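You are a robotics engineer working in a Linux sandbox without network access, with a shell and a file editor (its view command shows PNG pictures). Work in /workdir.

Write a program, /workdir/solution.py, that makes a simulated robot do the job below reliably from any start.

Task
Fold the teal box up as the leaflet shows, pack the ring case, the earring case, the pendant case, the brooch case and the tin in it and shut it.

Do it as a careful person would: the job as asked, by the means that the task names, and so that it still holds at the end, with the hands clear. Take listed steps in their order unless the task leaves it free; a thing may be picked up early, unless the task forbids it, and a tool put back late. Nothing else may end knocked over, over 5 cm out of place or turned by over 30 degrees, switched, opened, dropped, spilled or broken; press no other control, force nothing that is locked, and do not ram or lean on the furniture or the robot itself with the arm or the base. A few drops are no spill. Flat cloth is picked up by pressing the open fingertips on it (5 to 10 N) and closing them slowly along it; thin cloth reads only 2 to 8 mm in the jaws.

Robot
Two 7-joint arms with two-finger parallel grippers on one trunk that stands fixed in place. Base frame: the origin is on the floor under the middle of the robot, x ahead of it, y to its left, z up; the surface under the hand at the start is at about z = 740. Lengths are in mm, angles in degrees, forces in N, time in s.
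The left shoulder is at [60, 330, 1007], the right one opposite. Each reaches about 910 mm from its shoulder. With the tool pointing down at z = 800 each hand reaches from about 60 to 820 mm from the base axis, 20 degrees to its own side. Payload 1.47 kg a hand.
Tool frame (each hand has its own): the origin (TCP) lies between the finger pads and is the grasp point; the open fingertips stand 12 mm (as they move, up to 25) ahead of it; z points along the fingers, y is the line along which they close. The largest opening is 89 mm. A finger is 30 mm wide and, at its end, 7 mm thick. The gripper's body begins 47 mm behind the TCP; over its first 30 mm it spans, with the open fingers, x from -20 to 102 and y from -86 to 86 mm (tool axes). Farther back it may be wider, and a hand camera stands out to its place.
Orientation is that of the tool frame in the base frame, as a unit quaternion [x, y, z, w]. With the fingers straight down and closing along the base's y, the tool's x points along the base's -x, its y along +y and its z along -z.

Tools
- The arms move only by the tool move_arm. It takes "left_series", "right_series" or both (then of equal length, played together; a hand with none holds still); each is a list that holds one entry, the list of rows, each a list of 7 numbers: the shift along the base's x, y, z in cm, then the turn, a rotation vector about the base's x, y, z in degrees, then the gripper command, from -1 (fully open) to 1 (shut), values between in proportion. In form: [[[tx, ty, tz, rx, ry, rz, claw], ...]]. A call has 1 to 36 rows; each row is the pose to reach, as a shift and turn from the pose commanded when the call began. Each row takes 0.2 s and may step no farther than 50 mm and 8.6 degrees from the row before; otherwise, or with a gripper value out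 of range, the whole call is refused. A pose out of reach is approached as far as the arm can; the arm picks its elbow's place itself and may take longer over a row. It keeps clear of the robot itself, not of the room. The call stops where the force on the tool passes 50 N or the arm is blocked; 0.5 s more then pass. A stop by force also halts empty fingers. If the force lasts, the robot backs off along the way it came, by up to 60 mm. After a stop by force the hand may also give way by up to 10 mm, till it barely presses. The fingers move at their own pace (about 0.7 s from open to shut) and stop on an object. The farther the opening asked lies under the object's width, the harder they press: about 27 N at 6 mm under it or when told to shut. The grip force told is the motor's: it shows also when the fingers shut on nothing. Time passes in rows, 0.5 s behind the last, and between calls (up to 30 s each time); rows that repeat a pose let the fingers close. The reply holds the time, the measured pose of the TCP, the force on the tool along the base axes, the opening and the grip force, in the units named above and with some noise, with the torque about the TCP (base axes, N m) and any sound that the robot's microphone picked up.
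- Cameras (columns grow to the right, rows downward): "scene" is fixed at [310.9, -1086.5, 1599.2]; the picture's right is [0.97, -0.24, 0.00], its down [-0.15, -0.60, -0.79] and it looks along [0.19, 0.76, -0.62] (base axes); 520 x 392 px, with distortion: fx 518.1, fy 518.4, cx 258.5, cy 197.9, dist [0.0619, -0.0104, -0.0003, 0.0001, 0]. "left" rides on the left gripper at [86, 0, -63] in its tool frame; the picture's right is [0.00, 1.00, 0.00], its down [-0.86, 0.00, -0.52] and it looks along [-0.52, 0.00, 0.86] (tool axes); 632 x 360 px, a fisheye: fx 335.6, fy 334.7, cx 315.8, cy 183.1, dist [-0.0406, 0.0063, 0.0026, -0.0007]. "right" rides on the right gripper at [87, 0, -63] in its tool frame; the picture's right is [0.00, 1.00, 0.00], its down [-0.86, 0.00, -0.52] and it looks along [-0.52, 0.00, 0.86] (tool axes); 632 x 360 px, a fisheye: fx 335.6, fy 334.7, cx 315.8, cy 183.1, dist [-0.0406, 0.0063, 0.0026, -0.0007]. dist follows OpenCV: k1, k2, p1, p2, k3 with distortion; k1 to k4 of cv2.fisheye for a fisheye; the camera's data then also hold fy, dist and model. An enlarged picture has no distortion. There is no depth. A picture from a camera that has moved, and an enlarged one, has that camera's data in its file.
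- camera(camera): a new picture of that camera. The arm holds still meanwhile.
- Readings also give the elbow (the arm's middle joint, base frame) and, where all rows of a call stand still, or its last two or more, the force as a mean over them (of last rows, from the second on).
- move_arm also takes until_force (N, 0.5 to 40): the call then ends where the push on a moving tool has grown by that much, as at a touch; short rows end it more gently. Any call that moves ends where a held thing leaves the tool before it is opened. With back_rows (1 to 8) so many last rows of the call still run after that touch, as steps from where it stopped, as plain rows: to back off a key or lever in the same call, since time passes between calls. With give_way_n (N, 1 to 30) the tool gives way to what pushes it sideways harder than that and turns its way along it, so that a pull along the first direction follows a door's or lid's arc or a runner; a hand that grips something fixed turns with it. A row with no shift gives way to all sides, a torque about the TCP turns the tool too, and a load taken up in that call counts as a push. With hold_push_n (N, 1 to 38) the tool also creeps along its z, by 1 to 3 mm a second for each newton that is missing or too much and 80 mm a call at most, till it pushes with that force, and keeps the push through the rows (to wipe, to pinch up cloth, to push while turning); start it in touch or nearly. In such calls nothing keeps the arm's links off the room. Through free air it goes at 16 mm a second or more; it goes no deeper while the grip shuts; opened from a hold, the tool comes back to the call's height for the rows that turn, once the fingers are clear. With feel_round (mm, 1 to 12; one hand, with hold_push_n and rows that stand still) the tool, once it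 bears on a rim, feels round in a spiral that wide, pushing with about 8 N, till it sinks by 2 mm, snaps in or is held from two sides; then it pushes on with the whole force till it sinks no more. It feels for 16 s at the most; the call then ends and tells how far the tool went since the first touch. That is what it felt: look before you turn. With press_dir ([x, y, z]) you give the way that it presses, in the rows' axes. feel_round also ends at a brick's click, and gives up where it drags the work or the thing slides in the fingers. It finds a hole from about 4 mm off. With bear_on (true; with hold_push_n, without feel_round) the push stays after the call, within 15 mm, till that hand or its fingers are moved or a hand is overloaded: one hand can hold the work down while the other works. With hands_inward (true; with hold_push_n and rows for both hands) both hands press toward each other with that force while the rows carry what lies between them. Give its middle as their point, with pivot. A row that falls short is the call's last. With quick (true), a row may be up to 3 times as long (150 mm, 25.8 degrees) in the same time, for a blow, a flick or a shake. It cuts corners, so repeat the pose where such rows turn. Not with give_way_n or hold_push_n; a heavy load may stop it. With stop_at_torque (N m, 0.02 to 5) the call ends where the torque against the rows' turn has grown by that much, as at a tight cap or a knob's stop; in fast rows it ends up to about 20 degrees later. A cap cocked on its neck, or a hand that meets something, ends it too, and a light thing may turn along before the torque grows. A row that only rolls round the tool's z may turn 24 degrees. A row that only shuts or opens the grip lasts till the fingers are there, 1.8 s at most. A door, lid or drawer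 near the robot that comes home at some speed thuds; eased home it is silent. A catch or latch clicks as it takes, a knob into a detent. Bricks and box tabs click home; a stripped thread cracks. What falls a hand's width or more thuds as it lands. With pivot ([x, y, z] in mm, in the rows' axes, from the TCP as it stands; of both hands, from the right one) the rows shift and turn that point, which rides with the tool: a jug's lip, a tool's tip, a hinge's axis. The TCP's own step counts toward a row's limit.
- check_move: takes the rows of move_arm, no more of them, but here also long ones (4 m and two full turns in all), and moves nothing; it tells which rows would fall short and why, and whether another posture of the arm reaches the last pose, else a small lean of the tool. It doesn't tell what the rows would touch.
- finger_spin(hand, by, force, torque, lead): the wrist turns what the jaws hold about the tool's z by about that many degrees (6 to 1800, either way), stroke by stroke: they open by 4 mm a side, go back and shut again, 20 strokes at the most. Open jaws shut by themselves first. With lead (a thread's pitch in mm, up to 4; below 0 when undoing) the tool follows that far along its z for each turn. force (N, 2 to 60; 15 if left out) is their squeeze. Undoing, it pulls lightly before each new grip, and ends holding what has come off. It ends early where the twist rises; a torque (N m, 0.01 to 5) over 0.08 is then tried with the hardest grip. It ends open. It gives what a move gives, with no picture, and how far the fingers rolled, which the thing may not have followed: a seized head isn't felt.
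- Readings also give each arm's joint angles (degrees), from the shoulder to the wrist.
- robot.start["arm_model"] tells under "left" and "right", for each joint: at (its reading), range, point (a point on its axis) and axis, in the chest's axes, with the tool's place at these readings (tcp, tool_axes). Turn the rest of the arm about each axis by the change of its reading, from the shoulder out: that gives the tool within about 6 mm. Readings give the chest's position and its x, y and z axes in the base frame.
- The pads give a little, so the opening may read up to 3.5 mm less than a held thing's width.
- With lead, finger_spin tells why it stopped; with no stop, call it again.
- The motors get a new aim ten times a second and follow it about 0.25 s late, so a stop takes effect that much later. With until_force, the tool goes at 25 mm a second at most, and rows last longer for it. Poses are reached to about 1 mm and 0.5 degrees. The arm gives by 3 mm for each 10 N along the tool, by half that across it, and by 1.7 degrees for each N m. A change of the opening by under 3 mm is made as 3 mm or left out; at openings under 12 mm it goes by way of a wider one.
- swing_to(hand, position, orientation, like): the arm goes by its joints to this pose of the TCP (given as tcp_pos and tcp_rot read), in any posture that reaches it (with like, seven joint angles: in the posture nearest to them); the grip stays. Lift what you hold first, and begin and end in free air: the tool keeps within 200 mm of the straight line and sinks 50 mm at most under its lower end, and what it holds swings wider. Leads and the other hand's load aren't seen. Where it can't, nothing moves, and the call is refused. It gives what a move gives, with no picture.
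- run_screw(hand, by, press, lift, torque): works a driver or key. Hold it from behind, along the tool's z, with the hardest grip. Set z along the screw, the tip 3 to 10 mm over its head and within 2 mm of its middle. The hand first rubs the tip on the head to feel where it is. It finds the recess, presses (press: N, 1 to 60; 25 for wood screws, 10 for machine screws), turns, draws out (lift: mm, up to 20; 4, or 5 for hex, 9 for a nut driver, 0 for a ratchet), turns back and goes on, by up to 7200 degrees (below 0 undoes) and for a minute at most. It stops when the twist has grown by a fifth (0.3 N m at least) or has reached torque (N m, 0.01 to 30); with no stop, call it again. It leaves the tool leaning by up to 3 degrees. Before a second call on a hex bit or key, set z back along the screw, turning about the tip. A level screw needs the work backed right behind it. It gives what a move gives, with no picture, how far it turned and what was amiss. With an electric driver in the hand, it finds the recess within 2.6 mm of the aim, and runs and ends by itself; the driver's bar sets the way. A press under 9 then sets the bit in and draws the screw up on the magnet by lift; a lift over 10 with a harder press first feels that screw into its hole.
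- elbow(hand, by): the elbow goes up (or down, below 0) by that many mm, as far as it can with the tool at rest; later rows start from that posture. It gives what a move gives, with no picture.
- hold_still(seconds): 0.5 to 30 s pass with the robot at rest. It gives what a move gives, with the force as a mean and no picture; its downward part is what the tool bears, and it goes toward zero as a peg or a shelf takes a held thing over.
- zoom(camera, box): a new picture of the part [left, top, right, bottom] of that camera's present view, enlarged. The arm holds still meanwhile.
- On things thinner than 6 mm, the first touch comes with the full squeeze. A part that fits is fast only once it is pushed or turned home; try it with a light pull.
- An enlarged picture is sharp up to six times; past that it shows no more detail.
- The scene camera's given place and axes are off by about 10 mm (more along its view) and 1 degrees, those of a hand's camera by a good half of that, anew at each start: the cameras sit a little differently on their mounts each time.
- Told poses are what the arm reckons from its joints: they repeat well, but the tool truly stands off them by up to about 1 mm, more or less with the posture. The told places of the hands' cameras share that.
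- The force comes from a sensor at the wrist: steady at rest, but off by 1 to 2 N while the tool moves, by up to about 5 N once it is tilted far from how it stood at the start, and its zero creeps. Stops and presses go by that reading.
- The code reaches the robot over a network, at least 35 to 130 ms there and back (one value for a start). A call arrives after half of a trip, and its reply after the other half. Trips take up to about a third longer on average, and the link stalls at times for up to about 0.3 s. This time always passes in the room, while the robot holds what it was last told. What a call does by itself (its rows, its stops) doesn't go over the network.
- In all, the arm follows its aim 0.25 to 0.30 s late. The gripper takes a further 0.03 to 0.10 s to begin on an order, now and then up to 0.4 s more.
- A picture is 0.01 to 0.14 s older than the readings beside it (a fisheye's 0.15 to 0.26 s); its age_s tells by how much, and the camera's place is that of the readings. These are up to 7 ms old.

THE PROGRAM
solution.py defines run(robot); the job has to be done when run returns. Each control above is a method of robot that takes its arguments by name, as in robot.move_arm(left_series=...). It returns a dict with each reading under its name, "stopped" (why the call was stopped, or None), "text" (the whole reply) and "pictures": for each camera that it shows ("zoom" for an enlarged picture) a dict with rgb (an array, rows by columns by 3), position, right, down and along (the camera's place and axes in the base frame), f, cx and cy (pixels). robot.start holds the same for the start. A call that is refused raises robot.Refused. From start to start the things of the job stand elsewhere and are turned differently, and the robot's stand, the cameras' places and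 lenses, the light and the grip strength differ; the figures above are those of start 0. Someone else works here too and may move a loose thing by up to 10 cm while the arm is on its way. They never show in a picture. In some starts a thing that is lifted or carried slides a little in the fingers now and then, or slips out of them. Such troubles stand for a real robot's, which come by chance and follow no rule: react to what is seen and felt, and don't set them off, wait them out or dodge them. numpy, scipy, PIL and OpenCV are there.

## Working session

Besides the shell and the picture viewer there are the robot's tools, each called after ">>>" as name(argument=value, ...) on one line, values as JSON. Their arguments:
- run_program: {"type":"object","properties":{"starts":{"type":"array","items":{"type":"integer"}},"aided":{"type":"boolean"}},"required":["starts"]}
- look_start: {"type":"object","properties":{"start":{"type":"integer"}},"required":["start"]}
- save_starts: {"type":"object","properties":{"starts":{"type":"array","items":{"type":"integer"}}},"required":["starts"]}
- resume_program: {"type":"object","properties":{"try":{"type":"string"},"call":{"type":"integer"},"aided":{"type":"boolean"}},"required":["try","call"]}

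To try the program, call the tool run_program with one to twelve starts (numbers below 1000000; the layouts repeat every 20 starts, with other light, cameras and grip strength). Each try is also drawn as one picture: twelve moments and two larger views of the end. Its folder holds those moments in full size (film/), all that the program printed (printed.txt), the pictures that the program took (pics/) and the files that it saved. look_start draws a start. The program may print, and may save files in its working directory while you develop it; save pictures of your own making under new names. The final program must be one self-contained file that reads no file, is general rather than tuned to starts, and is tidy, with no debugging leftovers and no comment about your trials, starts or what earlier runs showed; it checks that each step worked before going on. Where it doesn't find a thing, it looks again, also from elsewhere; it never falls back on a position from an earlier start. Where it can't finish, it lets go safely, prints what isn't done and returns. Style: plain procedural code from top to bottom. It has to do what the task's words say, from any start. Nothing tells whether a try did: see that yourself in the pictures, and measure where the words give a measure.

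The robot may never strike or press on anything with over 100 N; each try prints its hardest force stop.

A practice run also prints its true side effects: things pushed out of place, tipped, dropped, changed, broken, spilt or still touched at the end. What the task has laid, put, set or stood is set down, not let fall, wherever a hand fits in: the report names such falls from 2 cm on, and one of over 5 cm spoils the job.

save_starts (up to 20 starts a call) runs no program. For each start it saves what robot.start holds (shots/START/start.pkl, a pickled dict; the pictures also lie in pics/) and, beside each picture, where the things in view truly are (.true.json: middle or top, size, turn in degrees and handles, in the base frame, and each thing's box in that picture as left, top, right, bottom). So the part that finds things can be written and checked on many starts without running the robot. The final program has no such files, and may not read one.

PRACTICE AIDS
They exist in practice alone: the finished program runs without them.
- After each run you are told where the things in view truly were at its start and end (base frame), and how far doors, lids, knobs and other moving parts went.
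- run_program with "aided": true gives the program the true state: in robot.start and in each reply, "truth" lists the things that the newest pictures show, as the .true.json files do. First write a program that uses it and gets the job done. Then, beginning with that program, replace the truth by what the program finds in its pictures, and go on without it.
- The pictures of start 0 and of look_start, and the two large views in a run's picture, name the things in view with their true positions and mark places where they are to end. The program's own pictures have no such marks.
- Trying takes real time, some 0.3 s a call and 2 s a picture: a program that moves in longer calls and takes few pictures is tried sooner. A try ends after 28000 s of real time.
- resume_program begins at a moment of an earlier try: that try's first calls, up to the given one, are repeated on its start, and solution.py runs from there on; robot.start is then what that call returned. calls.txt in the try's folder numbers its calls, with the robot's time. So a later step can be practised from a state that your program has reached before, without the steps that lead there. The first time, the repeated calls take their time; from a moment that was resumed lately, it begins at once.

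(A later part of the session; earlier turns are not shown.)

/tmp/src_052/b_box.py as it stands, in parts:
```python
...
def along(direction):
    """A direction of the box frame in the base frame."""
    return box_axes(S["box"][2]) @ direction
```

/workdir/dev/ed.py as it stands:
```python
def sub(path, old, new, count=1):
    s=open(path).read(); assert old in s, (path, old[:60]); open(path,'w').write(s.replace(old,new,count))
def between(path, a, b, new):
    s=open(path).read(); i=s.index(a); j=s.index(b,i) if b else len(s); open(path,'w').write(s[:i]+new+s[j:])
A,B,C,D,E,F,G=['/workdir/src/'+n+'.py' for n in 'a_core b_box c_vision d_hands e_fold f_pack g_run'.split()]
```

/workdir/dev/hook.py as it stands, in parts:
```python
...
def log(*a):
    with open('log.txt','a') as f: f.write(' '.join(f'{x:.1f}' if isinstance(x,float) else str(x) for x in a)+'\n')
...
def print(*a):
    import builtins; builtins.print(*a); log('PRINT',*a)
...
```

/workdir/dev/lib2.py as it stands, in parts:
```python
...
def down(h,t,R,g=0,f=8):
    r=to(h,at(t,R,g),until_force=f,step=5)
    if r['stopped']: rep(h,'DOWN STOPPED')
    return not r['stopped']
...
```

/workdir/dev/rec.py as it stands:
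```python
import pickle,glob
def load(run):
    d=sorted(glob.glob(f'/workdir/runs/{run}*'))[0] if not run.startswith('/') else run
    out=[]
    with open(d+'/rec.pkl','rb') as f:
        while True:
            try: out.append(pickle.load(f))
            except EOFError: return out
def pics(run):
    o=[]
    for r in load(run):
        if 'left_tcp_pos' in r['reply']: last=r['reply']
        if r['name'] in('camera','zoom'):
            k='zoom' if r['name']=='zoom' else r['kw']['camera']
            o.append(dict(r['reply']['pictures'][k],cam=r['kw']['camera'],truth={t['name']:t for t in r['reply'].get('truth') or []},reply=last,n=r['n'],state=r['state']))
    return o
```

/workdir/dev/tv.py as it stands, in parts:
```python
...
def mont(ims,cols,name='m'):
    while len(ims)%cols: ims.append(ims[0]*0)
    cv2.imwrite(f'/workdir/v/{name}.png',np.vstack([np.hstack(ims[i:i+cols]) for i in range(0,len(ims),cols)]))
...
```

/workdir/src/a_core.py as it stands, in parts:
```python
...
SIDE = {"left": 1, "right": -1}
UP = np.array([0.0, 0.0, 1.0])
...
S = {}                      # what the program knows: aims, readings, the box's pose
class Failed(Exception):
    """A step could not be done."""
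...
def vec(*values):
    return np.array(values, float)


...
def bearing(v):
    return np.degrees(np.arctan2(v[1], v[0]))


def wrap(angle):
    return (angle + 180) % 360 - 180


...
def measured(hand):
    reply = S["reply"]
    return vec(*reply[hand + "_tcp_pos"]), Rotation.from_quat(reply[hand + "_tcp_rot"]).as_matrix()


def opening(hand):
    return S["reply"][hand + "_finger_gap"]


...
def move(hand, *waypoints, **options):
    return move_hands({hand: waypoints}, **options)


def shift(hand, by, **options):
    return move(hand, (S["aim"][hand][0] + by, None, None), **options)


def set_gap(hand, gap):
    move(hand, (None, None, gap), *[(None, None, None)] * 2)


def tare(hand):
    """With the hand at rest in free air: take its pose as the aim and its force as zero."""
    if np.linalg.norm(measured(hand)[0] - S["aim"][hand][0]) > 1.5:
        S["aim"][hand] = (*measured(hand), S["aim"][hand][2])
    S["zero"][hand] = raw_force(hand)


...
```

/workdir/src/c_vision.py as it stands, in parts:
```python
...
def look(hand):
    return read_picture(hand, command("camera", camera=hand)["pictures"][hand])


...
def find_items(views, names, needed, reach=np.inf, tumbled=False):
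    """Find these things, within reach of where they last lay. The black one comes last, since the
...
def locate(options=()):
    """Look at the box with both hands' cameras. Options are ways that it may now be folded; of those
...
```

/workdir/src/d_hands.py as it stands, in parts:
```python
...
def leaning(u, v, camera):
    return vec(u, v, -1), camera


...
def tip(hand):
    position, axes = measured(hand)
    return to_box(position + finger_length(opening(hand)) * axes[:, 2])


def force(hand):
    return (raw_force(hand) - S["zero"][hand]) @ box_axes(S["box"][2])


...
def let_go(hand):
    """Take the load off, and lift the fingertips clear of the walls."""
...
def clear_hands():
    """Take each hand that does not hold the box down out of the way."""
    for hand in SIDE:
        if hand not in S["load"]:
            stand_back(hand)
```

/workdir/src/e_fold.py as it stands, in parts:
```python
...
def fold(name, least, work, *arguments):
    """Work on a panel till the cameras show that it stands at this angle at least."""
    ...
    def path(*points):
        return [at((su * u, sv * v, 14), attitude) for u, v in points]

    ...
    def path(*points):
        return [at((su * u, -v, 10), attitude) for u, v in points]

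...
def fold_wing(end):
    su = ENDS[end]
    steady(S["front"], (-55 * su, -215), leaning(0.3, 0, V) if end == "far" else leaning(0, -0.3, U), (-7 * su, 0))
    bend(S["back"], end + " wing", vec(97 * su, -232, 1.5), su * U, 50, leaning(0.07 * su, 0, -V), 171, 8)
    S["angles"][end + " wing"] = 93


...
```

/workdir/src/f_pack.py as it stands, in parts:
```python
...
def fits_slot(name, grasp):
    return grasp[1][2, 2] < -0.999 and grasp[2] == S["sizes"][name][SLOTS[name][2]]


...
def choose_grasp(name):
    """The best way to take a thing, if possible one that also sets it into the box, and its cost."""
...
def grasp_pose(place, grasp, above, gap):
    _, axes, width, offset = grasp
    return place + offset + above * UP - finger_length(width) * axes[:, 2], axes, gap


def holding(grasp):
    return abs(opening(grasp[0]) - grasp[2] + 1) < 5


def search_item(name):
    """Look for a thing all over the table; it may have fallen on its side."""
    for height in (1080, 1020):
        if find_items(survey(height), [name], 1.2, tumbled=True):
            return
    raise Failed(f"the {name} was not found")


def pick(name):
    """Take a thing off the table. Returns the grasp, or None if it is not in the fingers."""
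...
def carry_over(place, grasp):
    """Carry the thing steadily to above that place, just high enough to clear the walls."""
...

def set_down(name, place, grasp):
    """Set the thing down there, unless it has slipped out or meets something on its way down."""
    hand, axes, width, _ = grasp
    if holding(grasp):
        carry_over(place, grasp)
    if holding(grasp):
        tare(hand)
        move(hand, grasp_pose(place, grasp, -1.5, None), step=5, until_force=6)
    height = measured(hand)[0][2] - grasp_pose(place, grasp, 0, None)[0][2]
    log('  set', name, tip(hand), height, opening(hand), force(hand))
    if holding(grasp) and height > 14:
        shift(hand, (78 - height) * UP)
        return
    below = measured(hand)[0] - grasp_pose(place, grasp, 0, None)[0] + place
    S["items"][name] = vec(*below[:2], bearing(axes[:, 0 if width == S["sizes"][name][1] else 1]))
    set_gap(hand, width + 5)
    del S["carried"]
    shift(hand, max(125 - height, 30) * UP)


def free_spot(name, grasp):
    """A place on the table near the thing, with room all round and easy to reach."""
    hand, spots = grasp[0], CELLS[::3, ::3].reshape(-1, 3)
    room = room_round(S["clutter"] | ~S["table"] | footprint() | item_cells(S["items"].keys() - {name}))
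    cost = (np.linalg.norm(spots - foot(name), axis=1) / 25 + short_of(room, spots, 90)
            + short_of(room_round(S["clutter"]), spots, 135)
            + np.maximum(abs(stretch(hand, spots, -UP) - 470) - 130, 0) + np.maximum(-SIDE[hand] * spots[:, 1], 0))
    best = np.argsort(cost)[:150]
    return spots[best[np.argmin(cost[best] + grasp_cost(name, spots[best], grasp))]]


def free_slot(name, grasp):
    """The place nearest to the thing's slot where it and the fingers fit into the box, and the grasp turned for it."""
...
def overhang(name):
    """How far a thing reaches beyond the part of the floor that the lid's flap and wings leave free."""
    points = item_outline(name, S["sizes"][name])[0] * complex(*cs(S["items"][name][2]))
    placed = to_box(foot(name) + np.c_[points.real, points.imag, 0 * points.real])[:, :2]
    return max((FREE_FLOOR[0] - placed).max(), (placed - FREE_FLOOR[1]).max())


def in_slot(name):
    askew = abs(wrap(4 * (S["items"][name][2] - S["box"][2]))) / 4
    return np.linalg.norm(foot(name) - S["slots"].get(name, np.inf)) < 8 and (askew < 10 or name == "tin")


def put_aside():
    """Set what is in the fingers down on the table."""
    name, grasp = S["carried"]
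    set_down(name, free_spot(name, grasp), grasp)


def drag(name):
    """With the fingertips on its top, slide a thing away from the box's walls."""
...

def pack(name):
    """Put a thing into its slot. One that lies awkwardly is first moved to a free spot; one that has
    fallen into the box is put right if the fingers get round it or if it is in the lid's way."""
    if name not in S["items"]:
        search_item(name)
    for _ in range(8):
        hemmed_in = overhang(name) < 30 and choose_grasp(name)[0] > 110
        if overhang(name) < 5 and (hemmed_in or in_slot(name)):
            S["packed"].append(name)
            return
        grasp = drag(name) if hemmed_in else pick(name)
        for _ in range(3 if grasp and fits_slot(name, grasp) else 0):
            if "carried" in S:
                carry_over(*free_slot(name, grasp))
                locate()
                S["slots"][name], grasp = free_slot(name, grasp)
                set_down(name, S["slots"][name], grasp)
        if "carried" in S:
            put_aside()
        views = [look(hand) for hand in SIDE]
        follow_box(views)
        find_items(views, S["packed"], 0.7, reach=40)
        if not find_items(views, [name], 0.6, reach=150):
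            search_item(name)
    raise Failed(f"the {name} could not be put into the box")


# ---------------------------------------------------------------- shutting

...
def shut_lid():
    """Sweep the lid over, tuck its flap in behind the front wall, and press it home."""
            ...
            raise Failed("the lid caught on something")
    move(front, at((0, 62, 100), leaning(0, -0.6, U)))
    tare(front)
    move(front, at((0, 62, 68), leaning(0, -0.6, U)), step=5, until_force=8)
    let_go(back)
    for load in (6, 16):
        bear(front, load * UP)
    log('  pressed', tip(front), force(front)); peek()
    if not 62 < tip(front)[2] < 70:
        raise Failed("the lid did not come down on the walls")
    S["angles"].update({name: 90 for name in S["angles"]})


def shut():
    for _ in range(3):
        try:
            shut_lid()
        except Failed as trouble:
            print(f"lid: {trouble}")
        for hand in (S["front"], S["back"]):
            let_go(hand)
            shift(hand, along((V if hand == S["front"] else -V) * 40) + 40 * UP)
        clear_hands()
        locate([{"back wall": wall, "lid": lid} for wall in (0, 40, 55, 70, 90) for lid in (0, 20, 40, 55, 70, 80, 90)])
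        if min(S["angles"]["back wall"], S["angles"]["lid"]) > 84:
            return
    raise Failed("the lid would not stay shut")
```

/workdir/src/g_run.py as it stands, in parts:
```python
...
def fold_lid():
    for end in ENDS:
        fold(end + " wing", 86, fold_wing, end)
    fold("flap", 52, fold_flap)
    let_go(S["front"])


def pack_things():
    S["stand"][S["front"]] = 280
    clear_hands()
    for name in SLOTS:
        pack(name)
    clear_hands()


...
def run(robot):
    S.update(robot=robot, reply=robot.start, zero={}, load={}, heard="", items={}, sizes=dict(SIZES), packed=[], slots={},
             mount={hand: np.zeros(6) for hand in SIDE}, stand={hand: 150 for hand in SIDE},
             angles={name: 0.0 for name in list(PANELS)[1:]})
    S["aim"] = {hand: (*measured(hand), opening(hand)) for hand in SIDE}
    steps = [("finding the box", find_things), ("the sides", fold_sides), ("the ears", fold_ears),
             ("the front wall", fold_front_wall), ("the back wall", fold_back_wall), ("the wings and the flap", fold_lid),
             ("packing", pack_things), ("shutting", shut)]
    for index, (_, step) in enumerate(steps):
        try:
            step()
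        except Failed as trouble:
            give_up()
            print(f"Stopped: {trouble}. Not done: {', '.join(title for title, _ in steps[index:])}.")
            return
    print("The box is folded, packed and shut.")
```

View /workdir/runs/055_start4/film.png

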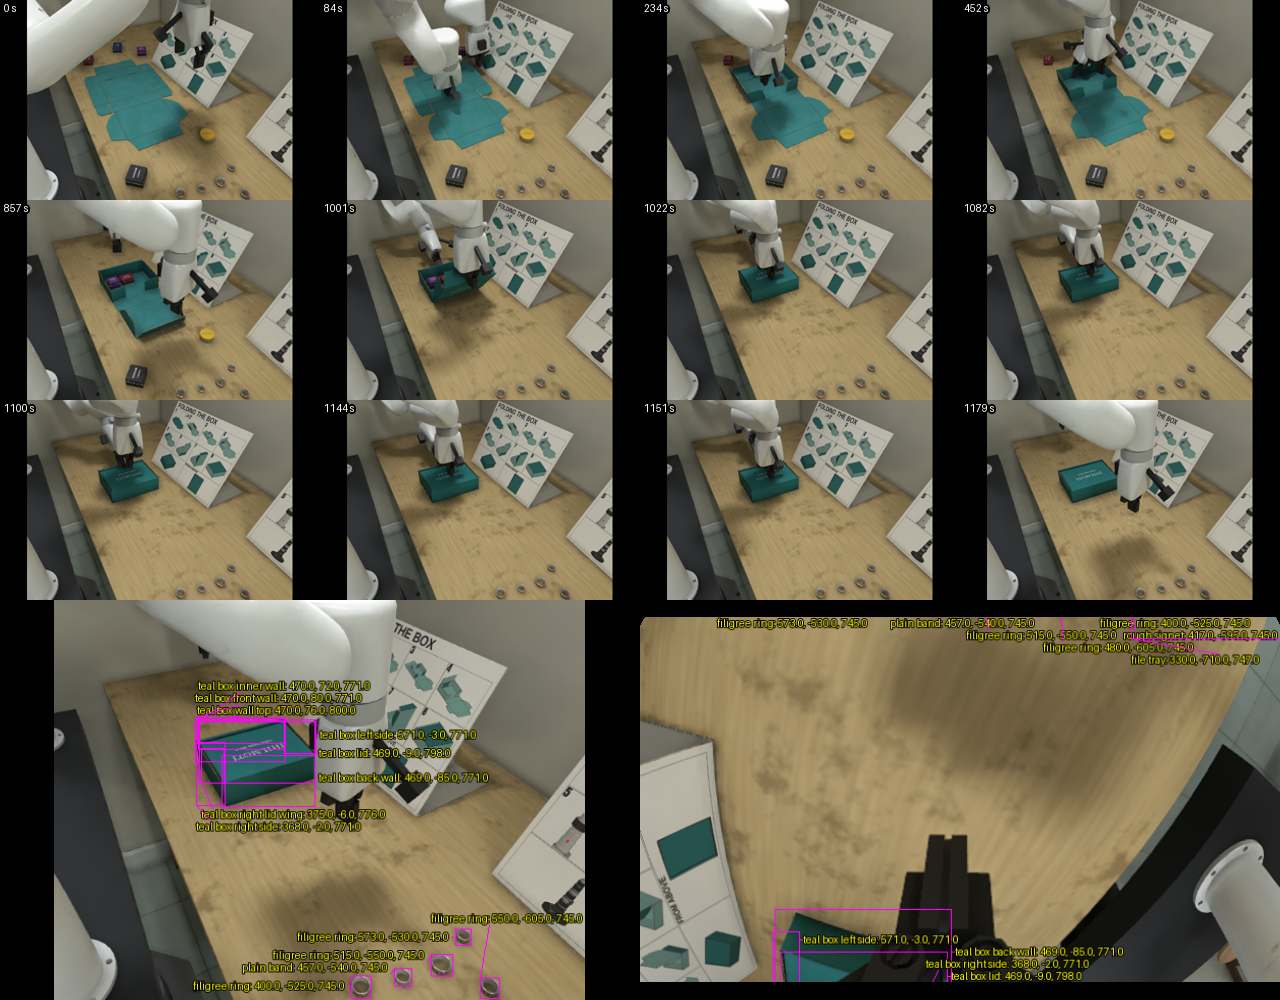

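```bash
cd /workdir
python3 - <<'E'
exec(open('/workdir/dev/ed.py').read())
between(F,'def in_slot(','def put_aside','''def near(pose, other_pose):
    return np.linalg.norm((pose - other_pose)[:2]) < 12 and abs(wrap(4 * (pose[2] - other_pose[2]))) < 4 * 15


''')
between(F,'def pack(name)','# ---------------------------------------------------------------- shutting','''def set_in_box(name, grasp):
    """Set the carried thing into its slot. Returns whether that went well."""
    for attempt in range(3):
        carry_over(*free_slot(name, grasp))
        find_items(locate(), S["packed"] if attempt else [], 0.7, reach=40)
        place, grasp = free_slot(name, grasp)
        if set_down(name, place, grasp):
            return True
        if "carried" not in S:
            break
    return False


def pack(name):
    """Put a thing into its slot. One that lies awkwardly is first moved to a free spot; one that has
    fallen into the box is put right if the fingers get round it or if it is in the lid's way."""
    if name not in S["items"]:
        search_item(name)
    for _ in range(8):
        hemmed_in = overhang(name) < 30 and choose_grasp(name)[0] > 110
        if hemmed_in and overhang(name) < 5:
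            return
        grasp = drag(name) if hemmed_in else pick(name)
        placed = grasp and fits_slot(name, grasp) and set_in_box(name, grasp)
        if "carried" in S:
            put_aside()
        pose = S["items"][name]
        if not find_items([look(hand) for hand in SIDE], [name], 0.55, reach=150):
            search_item(name)
        if placed and near(S["items"][name], pose):
            S["items"][name] = pose
            return
    raise Failed(f"the {name} could not be put into the box")


''')
between(F,'def set_down(','def free_spot','''def set_down(name, place, grasp):
    """Set the thing down there. Returns False if it slipped out, or met something on its way down."""
    hand, axes, width, _ = grasp
    if holding(grasp):
        carry_over(place, grasp)
    if holding(grasp):
        tare(hand)
        move(hand, grasp_pose(place, grasp, -1.5, None), step=5, until_force=6)
    off, kept = measured(hand)[0] - grasp_pose(place, grasp, 0, None)[0], holding(grasp)
    log('  set', name, tip(hand), off, opening(hand), force(hand))
    if kept and off[2] > 14:
        shift(hand, (78 - off[2]) * UP)
        return False
    S["items"][name] = vec(*(place + off)[:2], bearing(axes[:, 0 if width == S["sizes"][name][1] else 1]))
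    set_gap(hand, width + 5)
    del S["carried"]
    shift(hand, max(125 - off[2], 30) * UP)
    return kept


''')
sub(G,'''        pack(name)
''','''        pack(name)
        S["packed"].append(name)
''')
sub(G,'packed=[], slots={},','packed=[],')
sub(F,'''    if not 62 < tip(front)[2] < 70:
        raise Failed("the lid did not come down on the walls")
    S["angles"].update({name: 90 for name in S["angles"]})
''','''    if not 56 < tip(front)[2] < 67:
        raise Failed("the lid did not come down on the walls")
''')
between(F,'def shut():',None,'''def shut():
    S["stand"] = {hand: 150 for hand in SIDE}
    for _ in range(3):
        try:
            shut_lid()
            pressed = True
        except Failed as trouble:
            print(f"lid: {trouble}")
            pressed = False
        for hand in (S["front"], S["back"]):
            let_go(hand)
            shift(hand, along((V if hand == S["front"] else -V) * 40) + 40 * UP)
        clear_hands()
        S["angles"].update({"back wall": 88, "lid": 92, "flap": 90})
        locate([{"back wall": wall, "lid": lid} for wall in (0, 40, 55, 70, 88) for lid in (0, 20, 40, 55, 70, 80)])
        if pressed and S["angles"]["back wall"] + S["angles"]["lid"] > 174:
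            return
    raise Failed("the lid would not stay shut")
''')
sub(E,"leaning(0.07 * su, 0, -V), 171, 8)","leaning(0.07 * su, 0, -V), 164, 8)")
sub(E,'S["angles"][end + " wing"] = 93','S["angles"][end + " wing"] = 94')
sub(G,'fold(end + " wing", 86,','fold(end + " wing", 88,')
E
dev/B
```

```text
(no output)
```

>>> run_program(starts=[21,32], aided=true)

```text
start 21: the program ran to its end; ended at 1370 s after 882 calls; force stops 0; side effects: order tin was dropped, not set down; tin was let fall 7 cm into its place; picture: runs/056_start21/film.png
truly, at the start (base frame, mm): teal box middle [452.0, 142.0, 741.0], turned 144.0 degrees; ring case middle [555.0, 439.0, 756.0], turned -121.0 degrees; teal box inside top [451.0, 141.0, 743.0], turned 144.0 degrees; earring case middle [405.0, 417.0, 753.0], turned -133.0 degrees; pendant case middle [384.0, 560.0, 753.0], turned 70.0 degrees; brooch case middle [514.0, -178.0, 754.0], turned 130.0 degrees; tin middle [336.0, -277.0, 752.0], turned 109.0 degrees; teal box left back ear middle [494.0, -22.0, 741.0], turned to 0.0 degrees (shut 90.0, open 0.0); teal box left lid wing middle [419.0, -106.0, 741.0], turned to 0.0 degrees (shut 90.0, open 0.0); teal box right front ear middle [411.0, 306.0, 741.0], turned to -0.0 degrees (shut 90.0, open 0.0); teal box back wall middle [387.0, 53.0, 741.0], turned to -0.0 degrees (shut 90.0, open 0.0); teal box lid middle [325.0, -32.0, 741.0], turned to -0.0 degrees (shut 90.0, open 0.0); teal box left side middle [558.0, 65.0, 741.0], turned to 0.0 degrees (shut 90.0, open 0.0); teal box inner wall middle [556.0, 283.0, 741.0], turned to -0.0 degrees (shut 90.0, open 0.0); teal box wall top middle [537.0, 258.0, 741.0], turned to -0.0 degrees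 (shut 90.0, open 0.0); teal box front wall middle [518.0, 232.0, 741.0], turned to -0.0 degrees (shut 90.0, open 0.0)
truly, at the end (base frame, mm): teal box middle [405.0, 193.0, 741.0], turned 172.0 degrees; ring case middle [347.0, 229.0, 759.0], turned 172.0 degrees; teal box inside top [405.0, 191.0, 743.0], turned 172.0 degrees; earring case middle [409.0, 223.0, 756.0], turned 172.0 degrees; pendant case middle [440.0, 151.0, 756.0], turned -8.0 degrees; brooch case middle [354.0, 162.0, 757.0], turned -98.0 degrees; tin middle [338.0, 103.0, 755.0], turned -166.0 degrees; teal box wall top middle [416.0, 270.0, 800.0], turned to 88.3 degrees (shut 90.0, open 0.0); teal box inner wall middle [415.0, 267.0, 771.0], turned to 91.0 degrees (shut 90.0, open 0.0); teal box front wall middle [416.0, 274.0, 771.0], turned to 89.5 degrees (shut 90.0, open 0.0); teal box left side middle [506.0, 179.0, 771.0], turned to 89.1 degrees (shut 90.0, open 0.0); teal box left back ear middle [467.0, 109.0, 771.0], turned to 96.7 degrees (shut 90.0, open 0.0); teal box right side middle [304.0, 206.0, 771.0], turned to 89.1 degrees (shut 90.0, open 0.0); plain band middle [457.0, -390.0, 745.0], turned -162.0 degrees; filigree ring middle [400.0, -375.0, 745.0], turned -3.0 degrees; filigree ring middle [515.0, -400.0, 745.0], turned -70.0 degrees
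truly, parts that move: teal box left back ear turns from 90 (shut) to 0 (open) degrees: 0 at the start, -25.7 to 172 on the way, 96.7 at the end; teal box left lid wing turns from 90 (shut) to 0 (open) degrees: 0 at the start, 0 to 166.5 on the way, 92 at the end; teal box right front ear turns from 90 (shut) to 0 (open) degrees: -0 at the start, -26.5 to 148.8 on the way, 89.6 at the end; teal box back wall turns from 90 (shut) to 0 (open) degrees: -0 at the start, -0 to 90.5 on the way, 0.3 at the end; teal box lid turns from 90 (shut) to 0 (open) degrees: -0 at the start, -0.6 to 9.7 on the way, -0.4 at the end; teal box left side turns from 90 (shut) to 0 (open) degrees: 0 at the start, 0 to 146 on the way, 89.1 at the end; teal box inner wall turns from 90 (shut) to 0 (open) degrees: -0 at the start, -0 to 121.5 on the way, 91 at the end; teal box wall top turns from 90 (shut) to 0 (open) degrees: -0 at the start, -0.1 to 89.7 on the way, 88.3 at the end
Stopped: the tin could not be put into the box. Not done: packing, shutting.

start 32: the program ran to its end; ended at 499 s after 294 calls; force stops 0; side effects: none; picture: runs/056_start32/film.png
truly, at the start (base frame, mm): teal box middle [579.0, -55.0, 741.0], turned 6.0 degrees; ring case middle [535.0, 372.0, 756.0], turned 177.0 degrees; teal box inside top [579.0, -54.0, 743.0], turned 6.0 degrees; earring case middle [696.0, 507.0, 753.0], turned 13.0 degrees; pendant case middle [427.0, 357.0, 753.0], turned 87.0 degrees; brooch case middle [435.0, -238.0, 754.0], turned -26.0 degrees; tin middle [536.0, -343.0, 752.0], turned -148.0 degrees; teal box left side middle [449.0, -69.0, 741.0], turned to 0.0 degrees (shut 90.0, open 0.0); teal box left front ear middle [461.0, -176.0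, 741.0], turned to -0.0 degrees (shut 90.0, open 0.0); teal box front wall middle [591.0, -165.0, 741.0], turned to -0.0 degrees (shut 90.0, open 0.0); teal box left back ear middle [438.0, 38.0, 741.0], turned to 0.0 degrees (shut 90.0, open 0.0); teal box wall top middle [594.0, -198.0, 741.0], turned to -0.0 degrees (shut 90.0, open 0.0); teal box inner wall middle [598.0, -229.0, 741.0], turned to -0.0 degrees (shut 90.0, open 0.0); teal box back wall middle [567.0, 55.0, 741.0], turned to -0.0 degrees (shut 90.0, open 0.0); teal box left lid wing middle [437.0, 150.0, 741.0], turned to 0.0 degrees (shut 90.0, open 0.0); teal box right side middle [709.0, -41.0, 741.0], turned to 0.0 degrees (shut 90.0, open 0.0)
truly, at the end (base frame, mm): teal box middle [529.0, -35.0, 742.0], turned 12.0 degrees; ring case middle [535.0, 372.0, 756.0], turned 177.0 degrees; teal box inside top [528.0, -33.0, 743.0], turned 12.0 degrees; earring case middle [696.0, 507.0, 753.0], turned 13.0 degrees; pendant case middle [427.0, 357.0, 753.0], turned 87.0 degrees; brooch case middle [438.0, -249.0, 754.0], turned -46.0 degrees; tin middle [536.0, -343.0, 752.0], turned -148.0 degrees; teal box right back ear middle [585.0, 62.0, 773.0], turned to 79.2 degrees (shut 90.0, open 0.0); teal box left back ear middle [437.0, 33.0, 773.0], turned to 76.3 degrees (shut 90.0, open 0.0); teal box inner wall middle [564.0, -206.0, 745.0], turned to 5.1 degrees (shut 90.0, open 0.0); teal box wall top middle [558.0, -175.0, 742.0], turned to 1.7 degrees (shut 90.0, open 0.0); teal box back wall middle [506.0, 74.0, 741.0], turned to -0.0 degrees (shut 90.0, open 0.0); teal box left front ear middle [471.0, -133.0, 773.0], turned to 77.2 degrees (shut 90.0, open 0.0); teal box right side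 middle [630.0, -14.0, 771.0], turned to 85.6 degrees (shut 90.0, open 0.0); teal box left side middle [426.0, -56.0, 771.0], turned to 84.1 degrees (shut 90.0, open 0.0); teal box front wall middle [551.0, -143.0, 742.0], turned to 0.0 degrees (shut 90.0, open 0.0)
truly, parts that move: teal box left side turns from 90 (shut) to 0 (open) degrees: 0 at the start, 0 to 145.9 on the way, 84.1 at the end; teal box left front ear turns from 90 (shut) to 0 (open) degrees: -0 at the start, -25.7 to 148.2 on the way, 77.2 at the end; teal box front wall turns from 90 (shut) to 0 (open) degrees: -0 at the start, -0 to -0 on the way, 0 at the end; teal box left back ear turns from 90 (shut) to 0 (open) degrees: 0 at the start, -25.7 to 147.7 on the way, 76.3 at the end; teal box wall top turns from 90 (shut) to 0 (open) degrees: -0 at the start, -0.1 to 15.4 on the way, 1.7 at the end; teal box inner wall turns from 90 (shut) to 0 (open) degrees: -0 at the start, -0 to 19.1 on the way, 5.1 at the end; teal box back wall turns from 90 (shut) to 0 (open) degrees: -0 at the start, -0 to -0 on the way, -0 at the end; teal box left lid wing turns from 90 (shut) to 0 (open) degrees: 0 at the start, 0 to 0 on the way, 0 at the end
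Stopped: the fingers lost the inner wall. Not done: the front wall, the back wall, the wings and the flap, packing, shutting.
```

```bash
cd /workdir; dev/L 056_start21 180 | grep -v '  share' | sed -n '/MARK pack tin/,$p' | head -90; dev/L 056_start32 200 | grep -v '  share\|item\| err [a-z]' 
```

```text
MARK pack tin call 633 t 1020.0 [-23, -8, 3, 135, 0, 53, 40] [35, 25, 28, 97, -14, 61, -14]
  grasp tin right cost 1.9 fingers [   0.    0. -100.] camera 83.9 47
    item tin 0.8 [ 336.8 -277.2  -36.1] (47, 47, 24)
      err tin [ 0.8 -0.2] 34.9 z 752.0 tilt 0 box [  -6.6 -474. ]
  grasp tin right cost 1.8 fingers [   0.    0. -100.] camera 83.9 47
  gripped 46.4 [-0.2 -0.2  0. ]
  slot tin [63. 29.  3.] room 4.3
   call 641 t 1039.4 stopped in row 25 (right hand): the held thing left the tool []
  LOC 643 [404.7 195.2  -7.7] err [-0.3  2.6  0.1] fw=90/90 wt=88/90 iw=91/90 f=66/63 fs=89/90 ffe=90/90 fbe=97/96 fww=92/91 ns=89/90 nbe=98/95 nww=94/94
  slot tin [63. 29.  3.] room 4.3
  set tin [ 45.4 -48.7  91.4] [-27.8 -74.7  78.4] 39.5 [-0.3 -0.3 -0.1]
    item tin 0 None (47, 47, 24)
    item tin 1.6 [ 469.8 -657.4   -7.7] (47, 47, 24)
      err tin [ 131.8 -760.4] -21.7 z 755.0 tilt 180 box [ -53.7 -100.3]
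  grasp tin right cost 260.9 fingers [  -0.   -0. -100.] camera -97.7 47
    item tin 0.2 [ 480.8 -686.6   -7.7] (47, 47, 24)
    item tin 0.2 [ 481.4 -686.6   -7.7] (47, 47, 24)
    item tin 1.6 [ 468.6 -657.4   -7.7] (47, 47, 24)
      err tin [ 130.6 -760.4] -21.7 z 755.0 tilt 180 box [ -53.7 -100.3]
  grasp tin right cost 262.8 fingers [  -0.   -0. -100.] camera -97.7 47
    item tin 0.2 [ 480.8 -686.6   -7.7] (47, 47, 24)
    item tin 0.2 [ 479.4 -686.6   -7.7] (47, 47, 24)
    item tin 1.6 [ 468.  -658.4   -7.7] (47, 47, 24)
      err tin [ 130.  -761.4] -21.7 z 755.0 tilt 180 box [ -53.7 -100.3]
  grasp tin right cost 250.1 fingers [  -0.   -0. -100.] camera -97.7 47
    item tin 0.2 [ 480.2 -686.6   -7.7] (47, 47, 24)
    item tin 0.2 [ 480.  -686.6   -7.7] (47, 47, 24)
    item tin 1.6 [ 466.8 -657.8   -7.7] (47, 47, 24)
      err tin [ 128.8 -760.8] -21.7 z 755.0 tilt 180 box [ -53.7 -100.3]
  grasp tin right cost 247.6 fingers [  -0.   -0. -100.] camera -97.7 47
    item tin 0.2 [ 480.2 -686.6   -7.7] (47, 47, 24)
    item tin 0.2 [ 481.4 -686.    -7.7] (47, 47, 24)
    item tin 1.6 [ 469.8 -658.    -7.7] (47, 47, 24)
      err tin [ 131.8 -761. ] -21.7 z 755.0 tilt 180 box [ -53.7 -100.3]
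  grasp tin right cost 252.6 fingers [  -0.   -0. -100.] camera -97.7 47
    item tin 0.2 [ 481.4 -686.6   -7.7] (47, 47, 24)
    item tin 0.2 [ 480.8 -686.6   -7.7] (47, 47, 24)
    item tin 1.6 [ 468.6 -657.2   -7.7] (47, 47, 24)
      err tin [ 130.6 -760.2] -21.7 z 755.0 tilt 180 box [ -53.7 -100.3]
  grasp tin right cost 264.8 fingers [  -0.   -0. -100.] camera -97.7 47
    item tin 0.2 [ 480.8 -686.6   -7.7] (47, 47, 24)
    item tin 0.2 [ 481.2 -658.8   -7.7] (47, 47, 24)
    item tin 1.6 [ 471.6 -655.4   -7.7] (47, 47, 24)
      err tin [ 133.6 -758.4] -21.7 z 755.0 tilt 180 box [ -53.7 -100.3]
  grasp tin right cost 282.4 fingers [  -0.   -0. -100.] camera -97.7 47
    item tin 0.2 [ 480.8 -686.6   -7.7] (47, 47, 24)
    item tin 0.2 [ 480.8 -686.6   -7.7] (47, 47, 24)
    item tin 1.6 [ 471.8 -653.6   -7.7] (47, 47, 24)
      err tin [ 133.8 -756.6] -21.7 z 755.0 tilt 180 box [ -53.7 -100.3]
MARK give_up  call 880 t 1366.3 [7, -10, 2, 110, 0, 81, 99] [8, -10, 2, 109, 0, 81, 99]
PRINT Stopped: the tin could not be put into the box. Not done: packing, shutting.
MARK end call 882 t 1370.1 [7, -10, 2, 108, 0, 82, 99] [8, -10, 2, 108, 0, 82, 99]
=== 056_start32
  LOC 29 [579.8 -54.4   6.3] err [0.7 0.8 0. ] 
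MARK fold_sides  call 29 t 42.3 [31, 19, -7, 101, 3, 60, 98] [16, 18, -2, 102, 1, 60, 75]
MARK slide_box  call 29 t 42.3 [31, 19, -7, 101, 3, 60, 98] [16, 18, -2, 102, 1, 60, 75]
  LOC 33 [579.6 -55.    6.3] err [ 0.6 -0.   0.3] 
  LOC 43 [579.8 -54.5   6.3] err [0.8 0.6 0.2] 
  LOC 47 [578.4 -54.3   6.1] err [-0.6  0.7  0.1] 
  LOC 57 [579.6 -54.5   6.3] err [0.6 0.5 0.3] 
  LOC 68 [544.6 -28.4   8.9] err [0.9 0.8 0.1] 
  LOC 72 [544.3 -28.7   8.9] err [ 0.3  0.3 -0.1] 
  LOC 81 [544.4 -28.3   8.9] err [0.8 1.  0.1] 
  LOC 85 [543.1 -28.2   8.7] err [-0.9  0.8 -0.3] 
  LOC 95 [544.4 -28.3   9. ] err [ 0.4  0.7 -0. ] 
  LOC 106 [523.1 -28.9  15.2] err [1.1 1.1 0.3] 
MARK fold_side far call 106 t 161.4 [22, 2, 5, 124, 0, 54, 114] [20, 13, -3, 109, 1, 57, 67]
  LOC 110 [522.5 -28.5  15. ] err [0.5 1.3 0. ] 
  LOC 120 [525.9 -28.9  15.1] err [ 0.9  1.6 -0.1] 
  carry 38 9.0 3.1 [146.8  39.6  37. ]
  carry 60 4.9 3.2 [140.9  34.4  37. ]
  over 147 139.3 [ 2.6 -0.5  5.4]
  over 150 140.6 [ 2.5 -0.3  6.2]
  over 153 142.6 [ 3.3 -0.4  6.8]
  over 156 143.9 [ 3.6 -0.2  8.5]
  over 159 145.2 [ 2.4  0.1 10. ]
  over 162 147.2 [ 1.1  0.5 11.9]
  LOC 159 [524.8 -30.3  13.1] err [0.  1.5 0. ] fs=85/84 fbe=-10/0
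MARK fold_side near call 159 t 245.4 [44, 24, -10, 125, 43, 22, 102] [23, 14, -6, 108, 2, 58, 69]
  LOC 167 [524.6 -32.1  13.1] err [-0.1 -0.7  0.1] fs=85/83 ffe=-10/0 fbe=-10/0
  LOC 177 [524.3 -32.4  13.1] err [-0.4 -1.   0.2] fs=85/83 ffe=-10/0
  carry 38 9.9 3.6 [-149.1  -38.4   35.7]
  carry 60 7.2 3.4 [-141.4  -35.1   37.4]
  over 147 140.8 [-5.  -1.4  5.1]
  over 150 142.9 [-5.6 -1.9  6.1]
  over 153 145.0 [-6.3 -2.8  8.1]
  over 156 146.9 [-6.3 -3.1  9.2]
  LOC 211 [527.9 -30.2  12.1] err [1.1 0.8 0.7] fs=85/85 ffe=-10/0 ns=84/82 nfe=-9/0 nbe=-9/0
MARK fold_ears  call 211 t 326.1 [31, 6, -5, 119, 0, 55, 108] [9, 30, 13, 114, 18, 33, 83]
MARK fold_ear far back call 211 t 326.1 [31, 6, -5, 119, 0, 55, 108] [9, 30, 13, 114, 18, 33, 83]
  ear [-0.6 -0.2  0.3]
  LOC 221 [528.2 -31.9  11.9] err [ 1.8 -0.9  0.4] fs=80/80 ffe=-10/0 fbe=79/78 ns=83/81 nfe=-9/0
MARK fold_ear near back call 221 t 349.8 [30, 6, -4, 119, 0, 55, 106] [9, 30, 13, 114, 18, 33, 83]
  ear [ 0.4 -0.5  0.3]
  LOC 231 [527.6 -32.9  11.9] err [ 1.4 -1.8  0.6] fs=80/80 ffe=-10/0 fbe=79/79 ns=80/78 nfe=-9/0 nbe=76/78
MARK fold_ear far front call 231 t 372.1 [35, 7, -10, 118, 1, 55, 106] [9, 30, 13, 114, 18, 33, 83]
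  LOC 239 [527.  -30.2  11.6] err [0.8 0.8 0.2] fs=80/79 ffe=-10/0 fbe=79/79 ns=80/75 nbe=76/78
  LOC 249 [529.4 -32.3  11.5] err [0.9 1.7 0. ] fs=80/79 fbe=79/83 ns=80/77 nbe=76/78
  ear [-0.3 -0.2 -0. ]
  LOC 259 [528.9 -34.1  11.4] err [ 0.3  1.8 -0. ] fs=86/86 ffe=79/78 fbe=79/83 ns=80/79 nbe=76/78
MARK fold_ear near front call 259 t 427.1 [31, 28, 2, 119, 28, 22, 110] [21, 13, -5, 110, 1, 57, 73]
  ear [0.1 0.7 0.2]
  LOC 269 [531.9 -33.9  12.1] err [1.2 2.  0. ] fs=86/86 ffe=78/79 fbe=79/83 ns=84/83 nfe=77/78 nbe=76/78
MARK fold_front_wall  call 269 t 454.8 [31, 28, 2, 119, 28, 22, 109] [21, 13, -5, 110, 1, 58, 72]
  carry 38 14.0 4.2 [-42.2 199.5  34.9]
  carry 60 -0.0 -0.1 [-39.4 183.8  35.8]
MARK give_up  call 292 t 493.0 [31, 28, 2, 119, 28, 22, 110] [54, 23, -41, 124, 17, 39, 170]
PRINT Stopped: the fingers lost the inner wall. Not done: the front wall, the back wall, the wings and the flap, packing, shutting.
MARK end call 294 t 499.3 [34, 15, -2, 118, 21, 36, 118] [64, 14, -51, 121, 9, 50, 176]
```

```bash
cd /workdir; cat > dev/calls.py <<'E'
import sys; sys.path.insert(0,'/workdir/dev')
exec(open('/workdir/dev/tv.py').read())
np.set_printoptions(precision=1)
R=load(sys.argv[1]); a,b=int(sys.argv[2]),int(sys.argv[3]); hands=sys.argv[4:] or ['left','right']
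for r in R:
    y=r['reply']
    if a<=r['n']<=b and 'left_tcp_pos' in y:
        S.update(r['state'],reply=y)
        print(r['n'],r['name'][:5],y['time'],''.join(k[0] for k in r['kw'] if 'series' in k) or r['kw'].get('hand','')[:1],*[f"{h[0]} {tip(h)} F{force(h) if h in S['zero'] else ''} g{y[h+'_finger_gap']} {y[h+'_grasp_force']}"+(f" q{np.round(y[h+'_joint angles']).astype(int)}" if len(hands)==1 else '') for h in hands],(y['stopped'] or '')[:70])
E
python3 dev/calls.py 056_start32 270 293 right; dev/L 054_start4 | grep -n 'MARK fold_front_wall'; python3 dev/calls.py 054_start4 196 219 left;  python3 dev/calls.py 056_start21 634 646 right; dev/L 056_start21 | grep -A3 'MARK fold_front_wall'
```

```text
270 swing 458.2 r r [-40.1 215.4 145.7] F[0.  0.1 0.4] g0.0 21.7 q[ 58   9 -49 120   4  54 175] 
271 move_ 459.4 r r [-40.6 215.7 116. ] F[ 0.4 -0.1 -0.2] g0.0 21.7 q[ 56  12 -47 122   7  50 173] 
272 move_ 464.3 r r [-40.  215.5  21.4] F[-0.4 -0.1  0.3] g0.0 21.5 q[ 50  25 -39 125  19  37 165] 
273 move_ 465.5 r r [-39.8 215.5  12.1] F[0.2 0.2 0. ] g0.0 21.8 q[ 49  26 -38 125  21  36 164] 
274 move_ 467.0 r r [-40.  215.3   3.2] F[0.3 0.3 0. ] g0.0 20.7 q[ 48  27 -37 125  22  35 164] 
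275 move_ 468.3 r r [-39.6 215.9   1.7] F[-0.   0.1  0. ] g0.0 21.5 q[ 48  28 -37 125  22  34 163] 
276 move_ 469.5 r r [-39.9 215.6   0.6] F[-0.  -0.1  0.1] g0.0 21.8 q[ 48  28 -37 125  22  34 163] 
277 move_ 470.8 r r [-40.  215.4   0.2] F[-0.1  0.   1.4] g0.0 21.9 q[ 48  28 -37 125  22  34 163] 
278 move_ 472.1 r r [-39.9 215.4   0.2] F[-0.5  0.2  4.3] g0.0 21.5 q[ 48  28 -37 125  22  34 163] 
279 move_ 473.4 r r [-39.7 213.8   0. ] F[-0.9  3.4  4.5] g0.0 21.1 q[ 48  28 -37 125  22  34 164] 
280 move_ 474.6 r r [-39.9 213.2   0.1] F[0.1 7.2 2.2] g0.0 21.6 q[ 49  28 -37 125  22  34 165] 
281 move_ 475.9 r r [-40.3 212.5   0.1] F[ 0.7 11.3  2. ] g0.0 21.6 q[ 49  28 -38 125  21  34 165] 
282 move_ 477.1 r r [-40.5 212.    0.1] F[-0.6 14.   2.7] g0.0 21.7 q[ 49  28 -38 125  21  34 166] 
283 move_ 479.4 r r [-42.2 199.5  34.9] F[-3.2 13.6  5.2] g0.0 20.9 q[ 54  23 -41 125  16  39 170] 
284 move_ 481.5 r r [-42.  223.2  34.6] F[ 0.  -0.3  0. ] g0.0 21.6 q[ 50  23 -41 125  18  38 166] 
285 move_ 482.9 r r [-40.  215.2  11.8] F[-0.  -0.1 -0.1] g0.0 21.8 q[ 49  26 -38 125  21  36 164] 
286 move_ 484.4 r r [-40.3 216.    3. ] F[-0.1 -0.2 -0. ] g0.0 21.8 q[ 48  27 -37 125  22  35 164] 
287 move_ 485.7 r r [-39.7 215.    1.8] F[0.1 0.1 0. ] g0.0 21.2 q[ 48  28 -37 125  22  35 164] 
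288 move_ 486.9 r r [-39.5 215.8   0.4] F[0.3 0.4 0.2] g0.0 21.5 q[ 48  28 -37 125  22  34 163] 
289 move_ 488.2 r r [-39.6 215.9   0. ] F[0.7 0.9 1.6] g0.0 21.3 q[ 48  28 -37 125  22  34 163] 
290 move_ 489.5 r r [-39.7 215.8   0. ] F[0.7 4.3 2.1] g0.0 21.4 q[ 48  28 -37 125  22  34 164] 
291 move_ 490.8 r r [-39.7 215.9   0. ] F[0.6 6.2 2.2] g0.0 21.0 q[ 48  28 -37 125  22  34 164] 
292 move_ 493.0 r r [-39.4 183.8  35.8] F[ 0.2 -0.1  0. ] g0.0 21.8 q[ 54  23 -41 124  17  39 170] 
293 move_ 496.5 l r [-39.1 184.   35.4] F[ 0.2 -0.  -0.1] g0.0 21.3 q[ 54  23 -41 124  17  39 170] 
65:MARK fold_front_wall  call 195 t 314.5 [27, -2, -3, 128, 0, 54, 93] [26, 20, 7, 131, 32, 21, 94]
196 swing 320.6 l l [-39.8 215.4 146. ] F[ 0.2 -0.2 -0.2] g0.0 22.4 q[  31  -12  -11  139   -8   54 -155] 
197 move_ 321.8 l l [-39.9 216.  116. ] F[ 0.4 -0.4 -0.2] g0.0 22.6 q[  31   -9  -11  142   -7   49 -155] 
198 move_ 326.5 l l [-40.2 215.5  21.4] F[-0.3  0.1  0.3] g0.0 23.0 q[  30    5  -11  146   -6   31 -156] 
199 move_ 327.7 l l [-40.8 215.7  11.8] F[ 0.2  0.1 -0.1] g0.0 23.2 q[  30    6  -11  146   -5   29 -156] 
200 move_ 329.0 l l [-40.  215.8   3. ] F[-0.   0.  -0.1] g0.0 22.5 q[  30    8  -11  146   -5   27 -156] 
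201 move_ 330.2 l l [-40.  215.7   1.8] F[ 0.  -0.1  0. ] g0.0 22.8 q[  30    8  -11  146   -5   27 -156] 
202 move_ 331.4 l l [-40.2 215.7   0.9] F[-0.2  0.2  0.5] g0.0 23.1 q[  30    8  -11  146   -5   27 -156] 
203 move_ 332.5 l l [-40.2 215.6   0.9] F[-1.3  0.9  4.4] g0.0 22.5 q[  30    8  -11  146   -5   27 -156] 
204 move_ 333.7 l l [-39.9 213.3   1.1] F[-0.5  3.2  3.1] g0.0 22.2 q[  30    9  -11  146   -5   27 -155] 
205 move_ 334.9 l l [-40.2 212.8   1.2] F[-0.6 10.3  5.2] g0.0 22.5 q[  31    9  -11  146   -6   27 -154] 
206 move_ 336.0 l l [-40.3 212.1   1. ] F[ 0.4 14.   4. ] g0.0 22.4 q[  31    9  -11  146   -6   28 -154] 
207 move_ 338.2 l l [-41.4 199.5  36. ] F[-2.6 13.9  6. ] g0.0 22.4 q[  31    4  -10  144   -6   35 -152] 
208 move_ 340.2 l l [-41.2 223.   35.9] F[-0.1  0.1  0.1] g0.0 22.6 q[  29    2  -11  146   -6   33 -156] 
209 move_ 341.5 l l [-40.2 215.8  12.5] F[-0.1  0.1 -0. ] g0.0 22.4 q[  29    6  -10  146   -6   29 -156] 
210 move_ 342.9 l l [-40.4 215.1   3.2] F[-0.1  0.   0. ] g0.0 23.3 q[  29    8  -10  146   -5   27 -156] 
211 move_ 344.1 l l [-40.3 216.2   1.9] F[-0.  -0.1  0.4] g0.0 22.1 q[  29    8  -10  146   -5   27 -156] 
212 move_ 345.2 l l [-40.  215.6   1.1] F[ 0.2 -0.   0.7] g0.0 22.8 q[  29    8  -10  146   -5   27 -156] 
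213 move_ 346.4 l l [-40.  215.6   1.1] F[-0.7  0.7  4.5] g0.0 22.5 q[  29    8  -10  146   -5   27 -156] 
214 move_ 347.5 l l [-40.2 213.6   1.1] F[-0.7  2.9  3.5] g0.0 22.7 q[  29    8  -10  146   -5   27 -155] 
215 move_ 348.7 l l [-40.2 213.5   1.1] F[-1.2  5.9  4.5] g0.0 22.1 q[  29    9  -10  146   -6   27 -155] 
216 move_ 350.9 l l [-41.5 192.2  42.1] F[-4.7 20.1 16.6] g0.0 22.8 q[  31    3   -8  143   -6   36 -151] 
217 move_ 357.0 l l [-39.8  43.2  91.8] F[0.1 0.2 2.8] g0.0 22.9 q[  38    8    1  128    0   45 -141] 
219 move_ 359.1 l l [-40.1  67.1  81.4] F[-0.6 -0.8  3.3] g58.1 1.4 q[  36    6    0  132    0   42 -144] 
634 swing 1022.6 r r [  -6.2 -473.1  148.4] F[0.  0.3 0.7] g55.3 0.1 q[ 18 -35  -7 158  -5  57 -68] 
635 move_ 1024.0 r r [  -5.8 -473.    94.2] F[0.2 0.3 0.3] g63.6 0.0 q[ 18 -28  -8 163  -6  45 -68] 
637 move_ 1026.8 r r [  -5.2 -474.    59.6] F[-0.2  0.   0.3] g63.6 0.0 q[ 18 -21  -9 165  -6  36 -69] 
638 move_ 1029.6 r r [  -5.  -474.2   13.9] F[-0.2 -0.2 -0.1] g63.6 0.1 q[ 19 -10 -10 167  -5  23 -70] 
639 move_ 1031.9 r r [  -5.  -474.3   10.9] F[-0.2 -0.2  0. ] g46.4 23.2 q[ 19 -10 -10 167  -5  23 -70] 
640 move_ 1033.3 r r [  -5.5 -474.1   41.2] F[-0.5 -0.3 -0.4] g46.7 24.1 q[ 19 -18  -9 166  -6  32 -69] 
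641 move_ 1039.4 r r [ 43.4 -45.6  91.4] F[-0.3 -0.3 -0.1] g39.5 0.1 q[41 33 13 90 -8 57 50] stopped in row 25 (right hand): the held thing left the tool; the comm
644 move_ 1042.1 r r [ 45.7 -48.8  92.9] F[-0.1 -0.3 -0.2] g52.4 0.0 q[41 33 13 90 -8 57 50] 
645 move_ 1043.9 r r [ 45.7 -48.6 139.9] F[-0.3 -0.2 -0.1] g52.4 0.1 q[40 30 13 87 -7 63 50] 
MARK fold_front_wall  call 226 t 374.9 [6, -7, 1, 134, 0, 53, 58] [58, 26, -7, 125, 34, 15, 128]
  carry 38 15.5 3.8 [-41.  198.2  36.8]
  carry 60 20.6 7.4 [-39.8 190.4  42.9]
front up [-0.1  0.7  2.3]
```

```bash
cd /workdir; cat > /tmp/t17.py <<'E'
exec(open('/workdir/dev/tv.py').read())
P=[p for p in pics('056_start21') if 641<p['n']<672]
print([(p['n'],p['cam']) for p in P])
mont([np.ascontiguousarray(p['rgb'][:,:,::-1]) for p in P[:4]+P[5:7]],2)
for p in P[:4]: print(p['truth'].get('tin'))
E
python3 /tmp/t17.py
```

```text
[(642, 'left'), (643, 'right'), (646, 'left'), (647, 'right'), (651, 'left'), (654, 'left'), (657, 'left'), (660, 'left'), (661, 'right'), (664, 'right'), (667, 'right'), (670, 'right')]
{'name': 'tin', 'centre': [338.0, 103.0, 755.0], 'size': [47.0, 47.0, 24.0], 'yaw': -166.0, 'tilt': 180, 'foot_top_z': [743.0, 767.0]}
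{'name': 'tin', 'centre': [338.0, 103.0, 755.0], 'size': [47.0, 47.0, 24.0], 'yaw': -166.0, 'tilt': 180, 'foot_top_z': [743.0, 767.0]}
{'name': 'tin', 'centre': [338.0, 103.0, 755.0], 'size': [47.0, 47.0, 24.0], 'yaw': -166.0, 'tilt': 180, 'foot_top_z': [743.0, 767.0]}
{'name': 'tin', 'centre': [338.0, 103.0, 755.0], 'size': [47.0, 47.0, 24.0], 'yaw': -166.0, 'tilt': 180, 'foot_top_z': [743.0, 767.0]}
```

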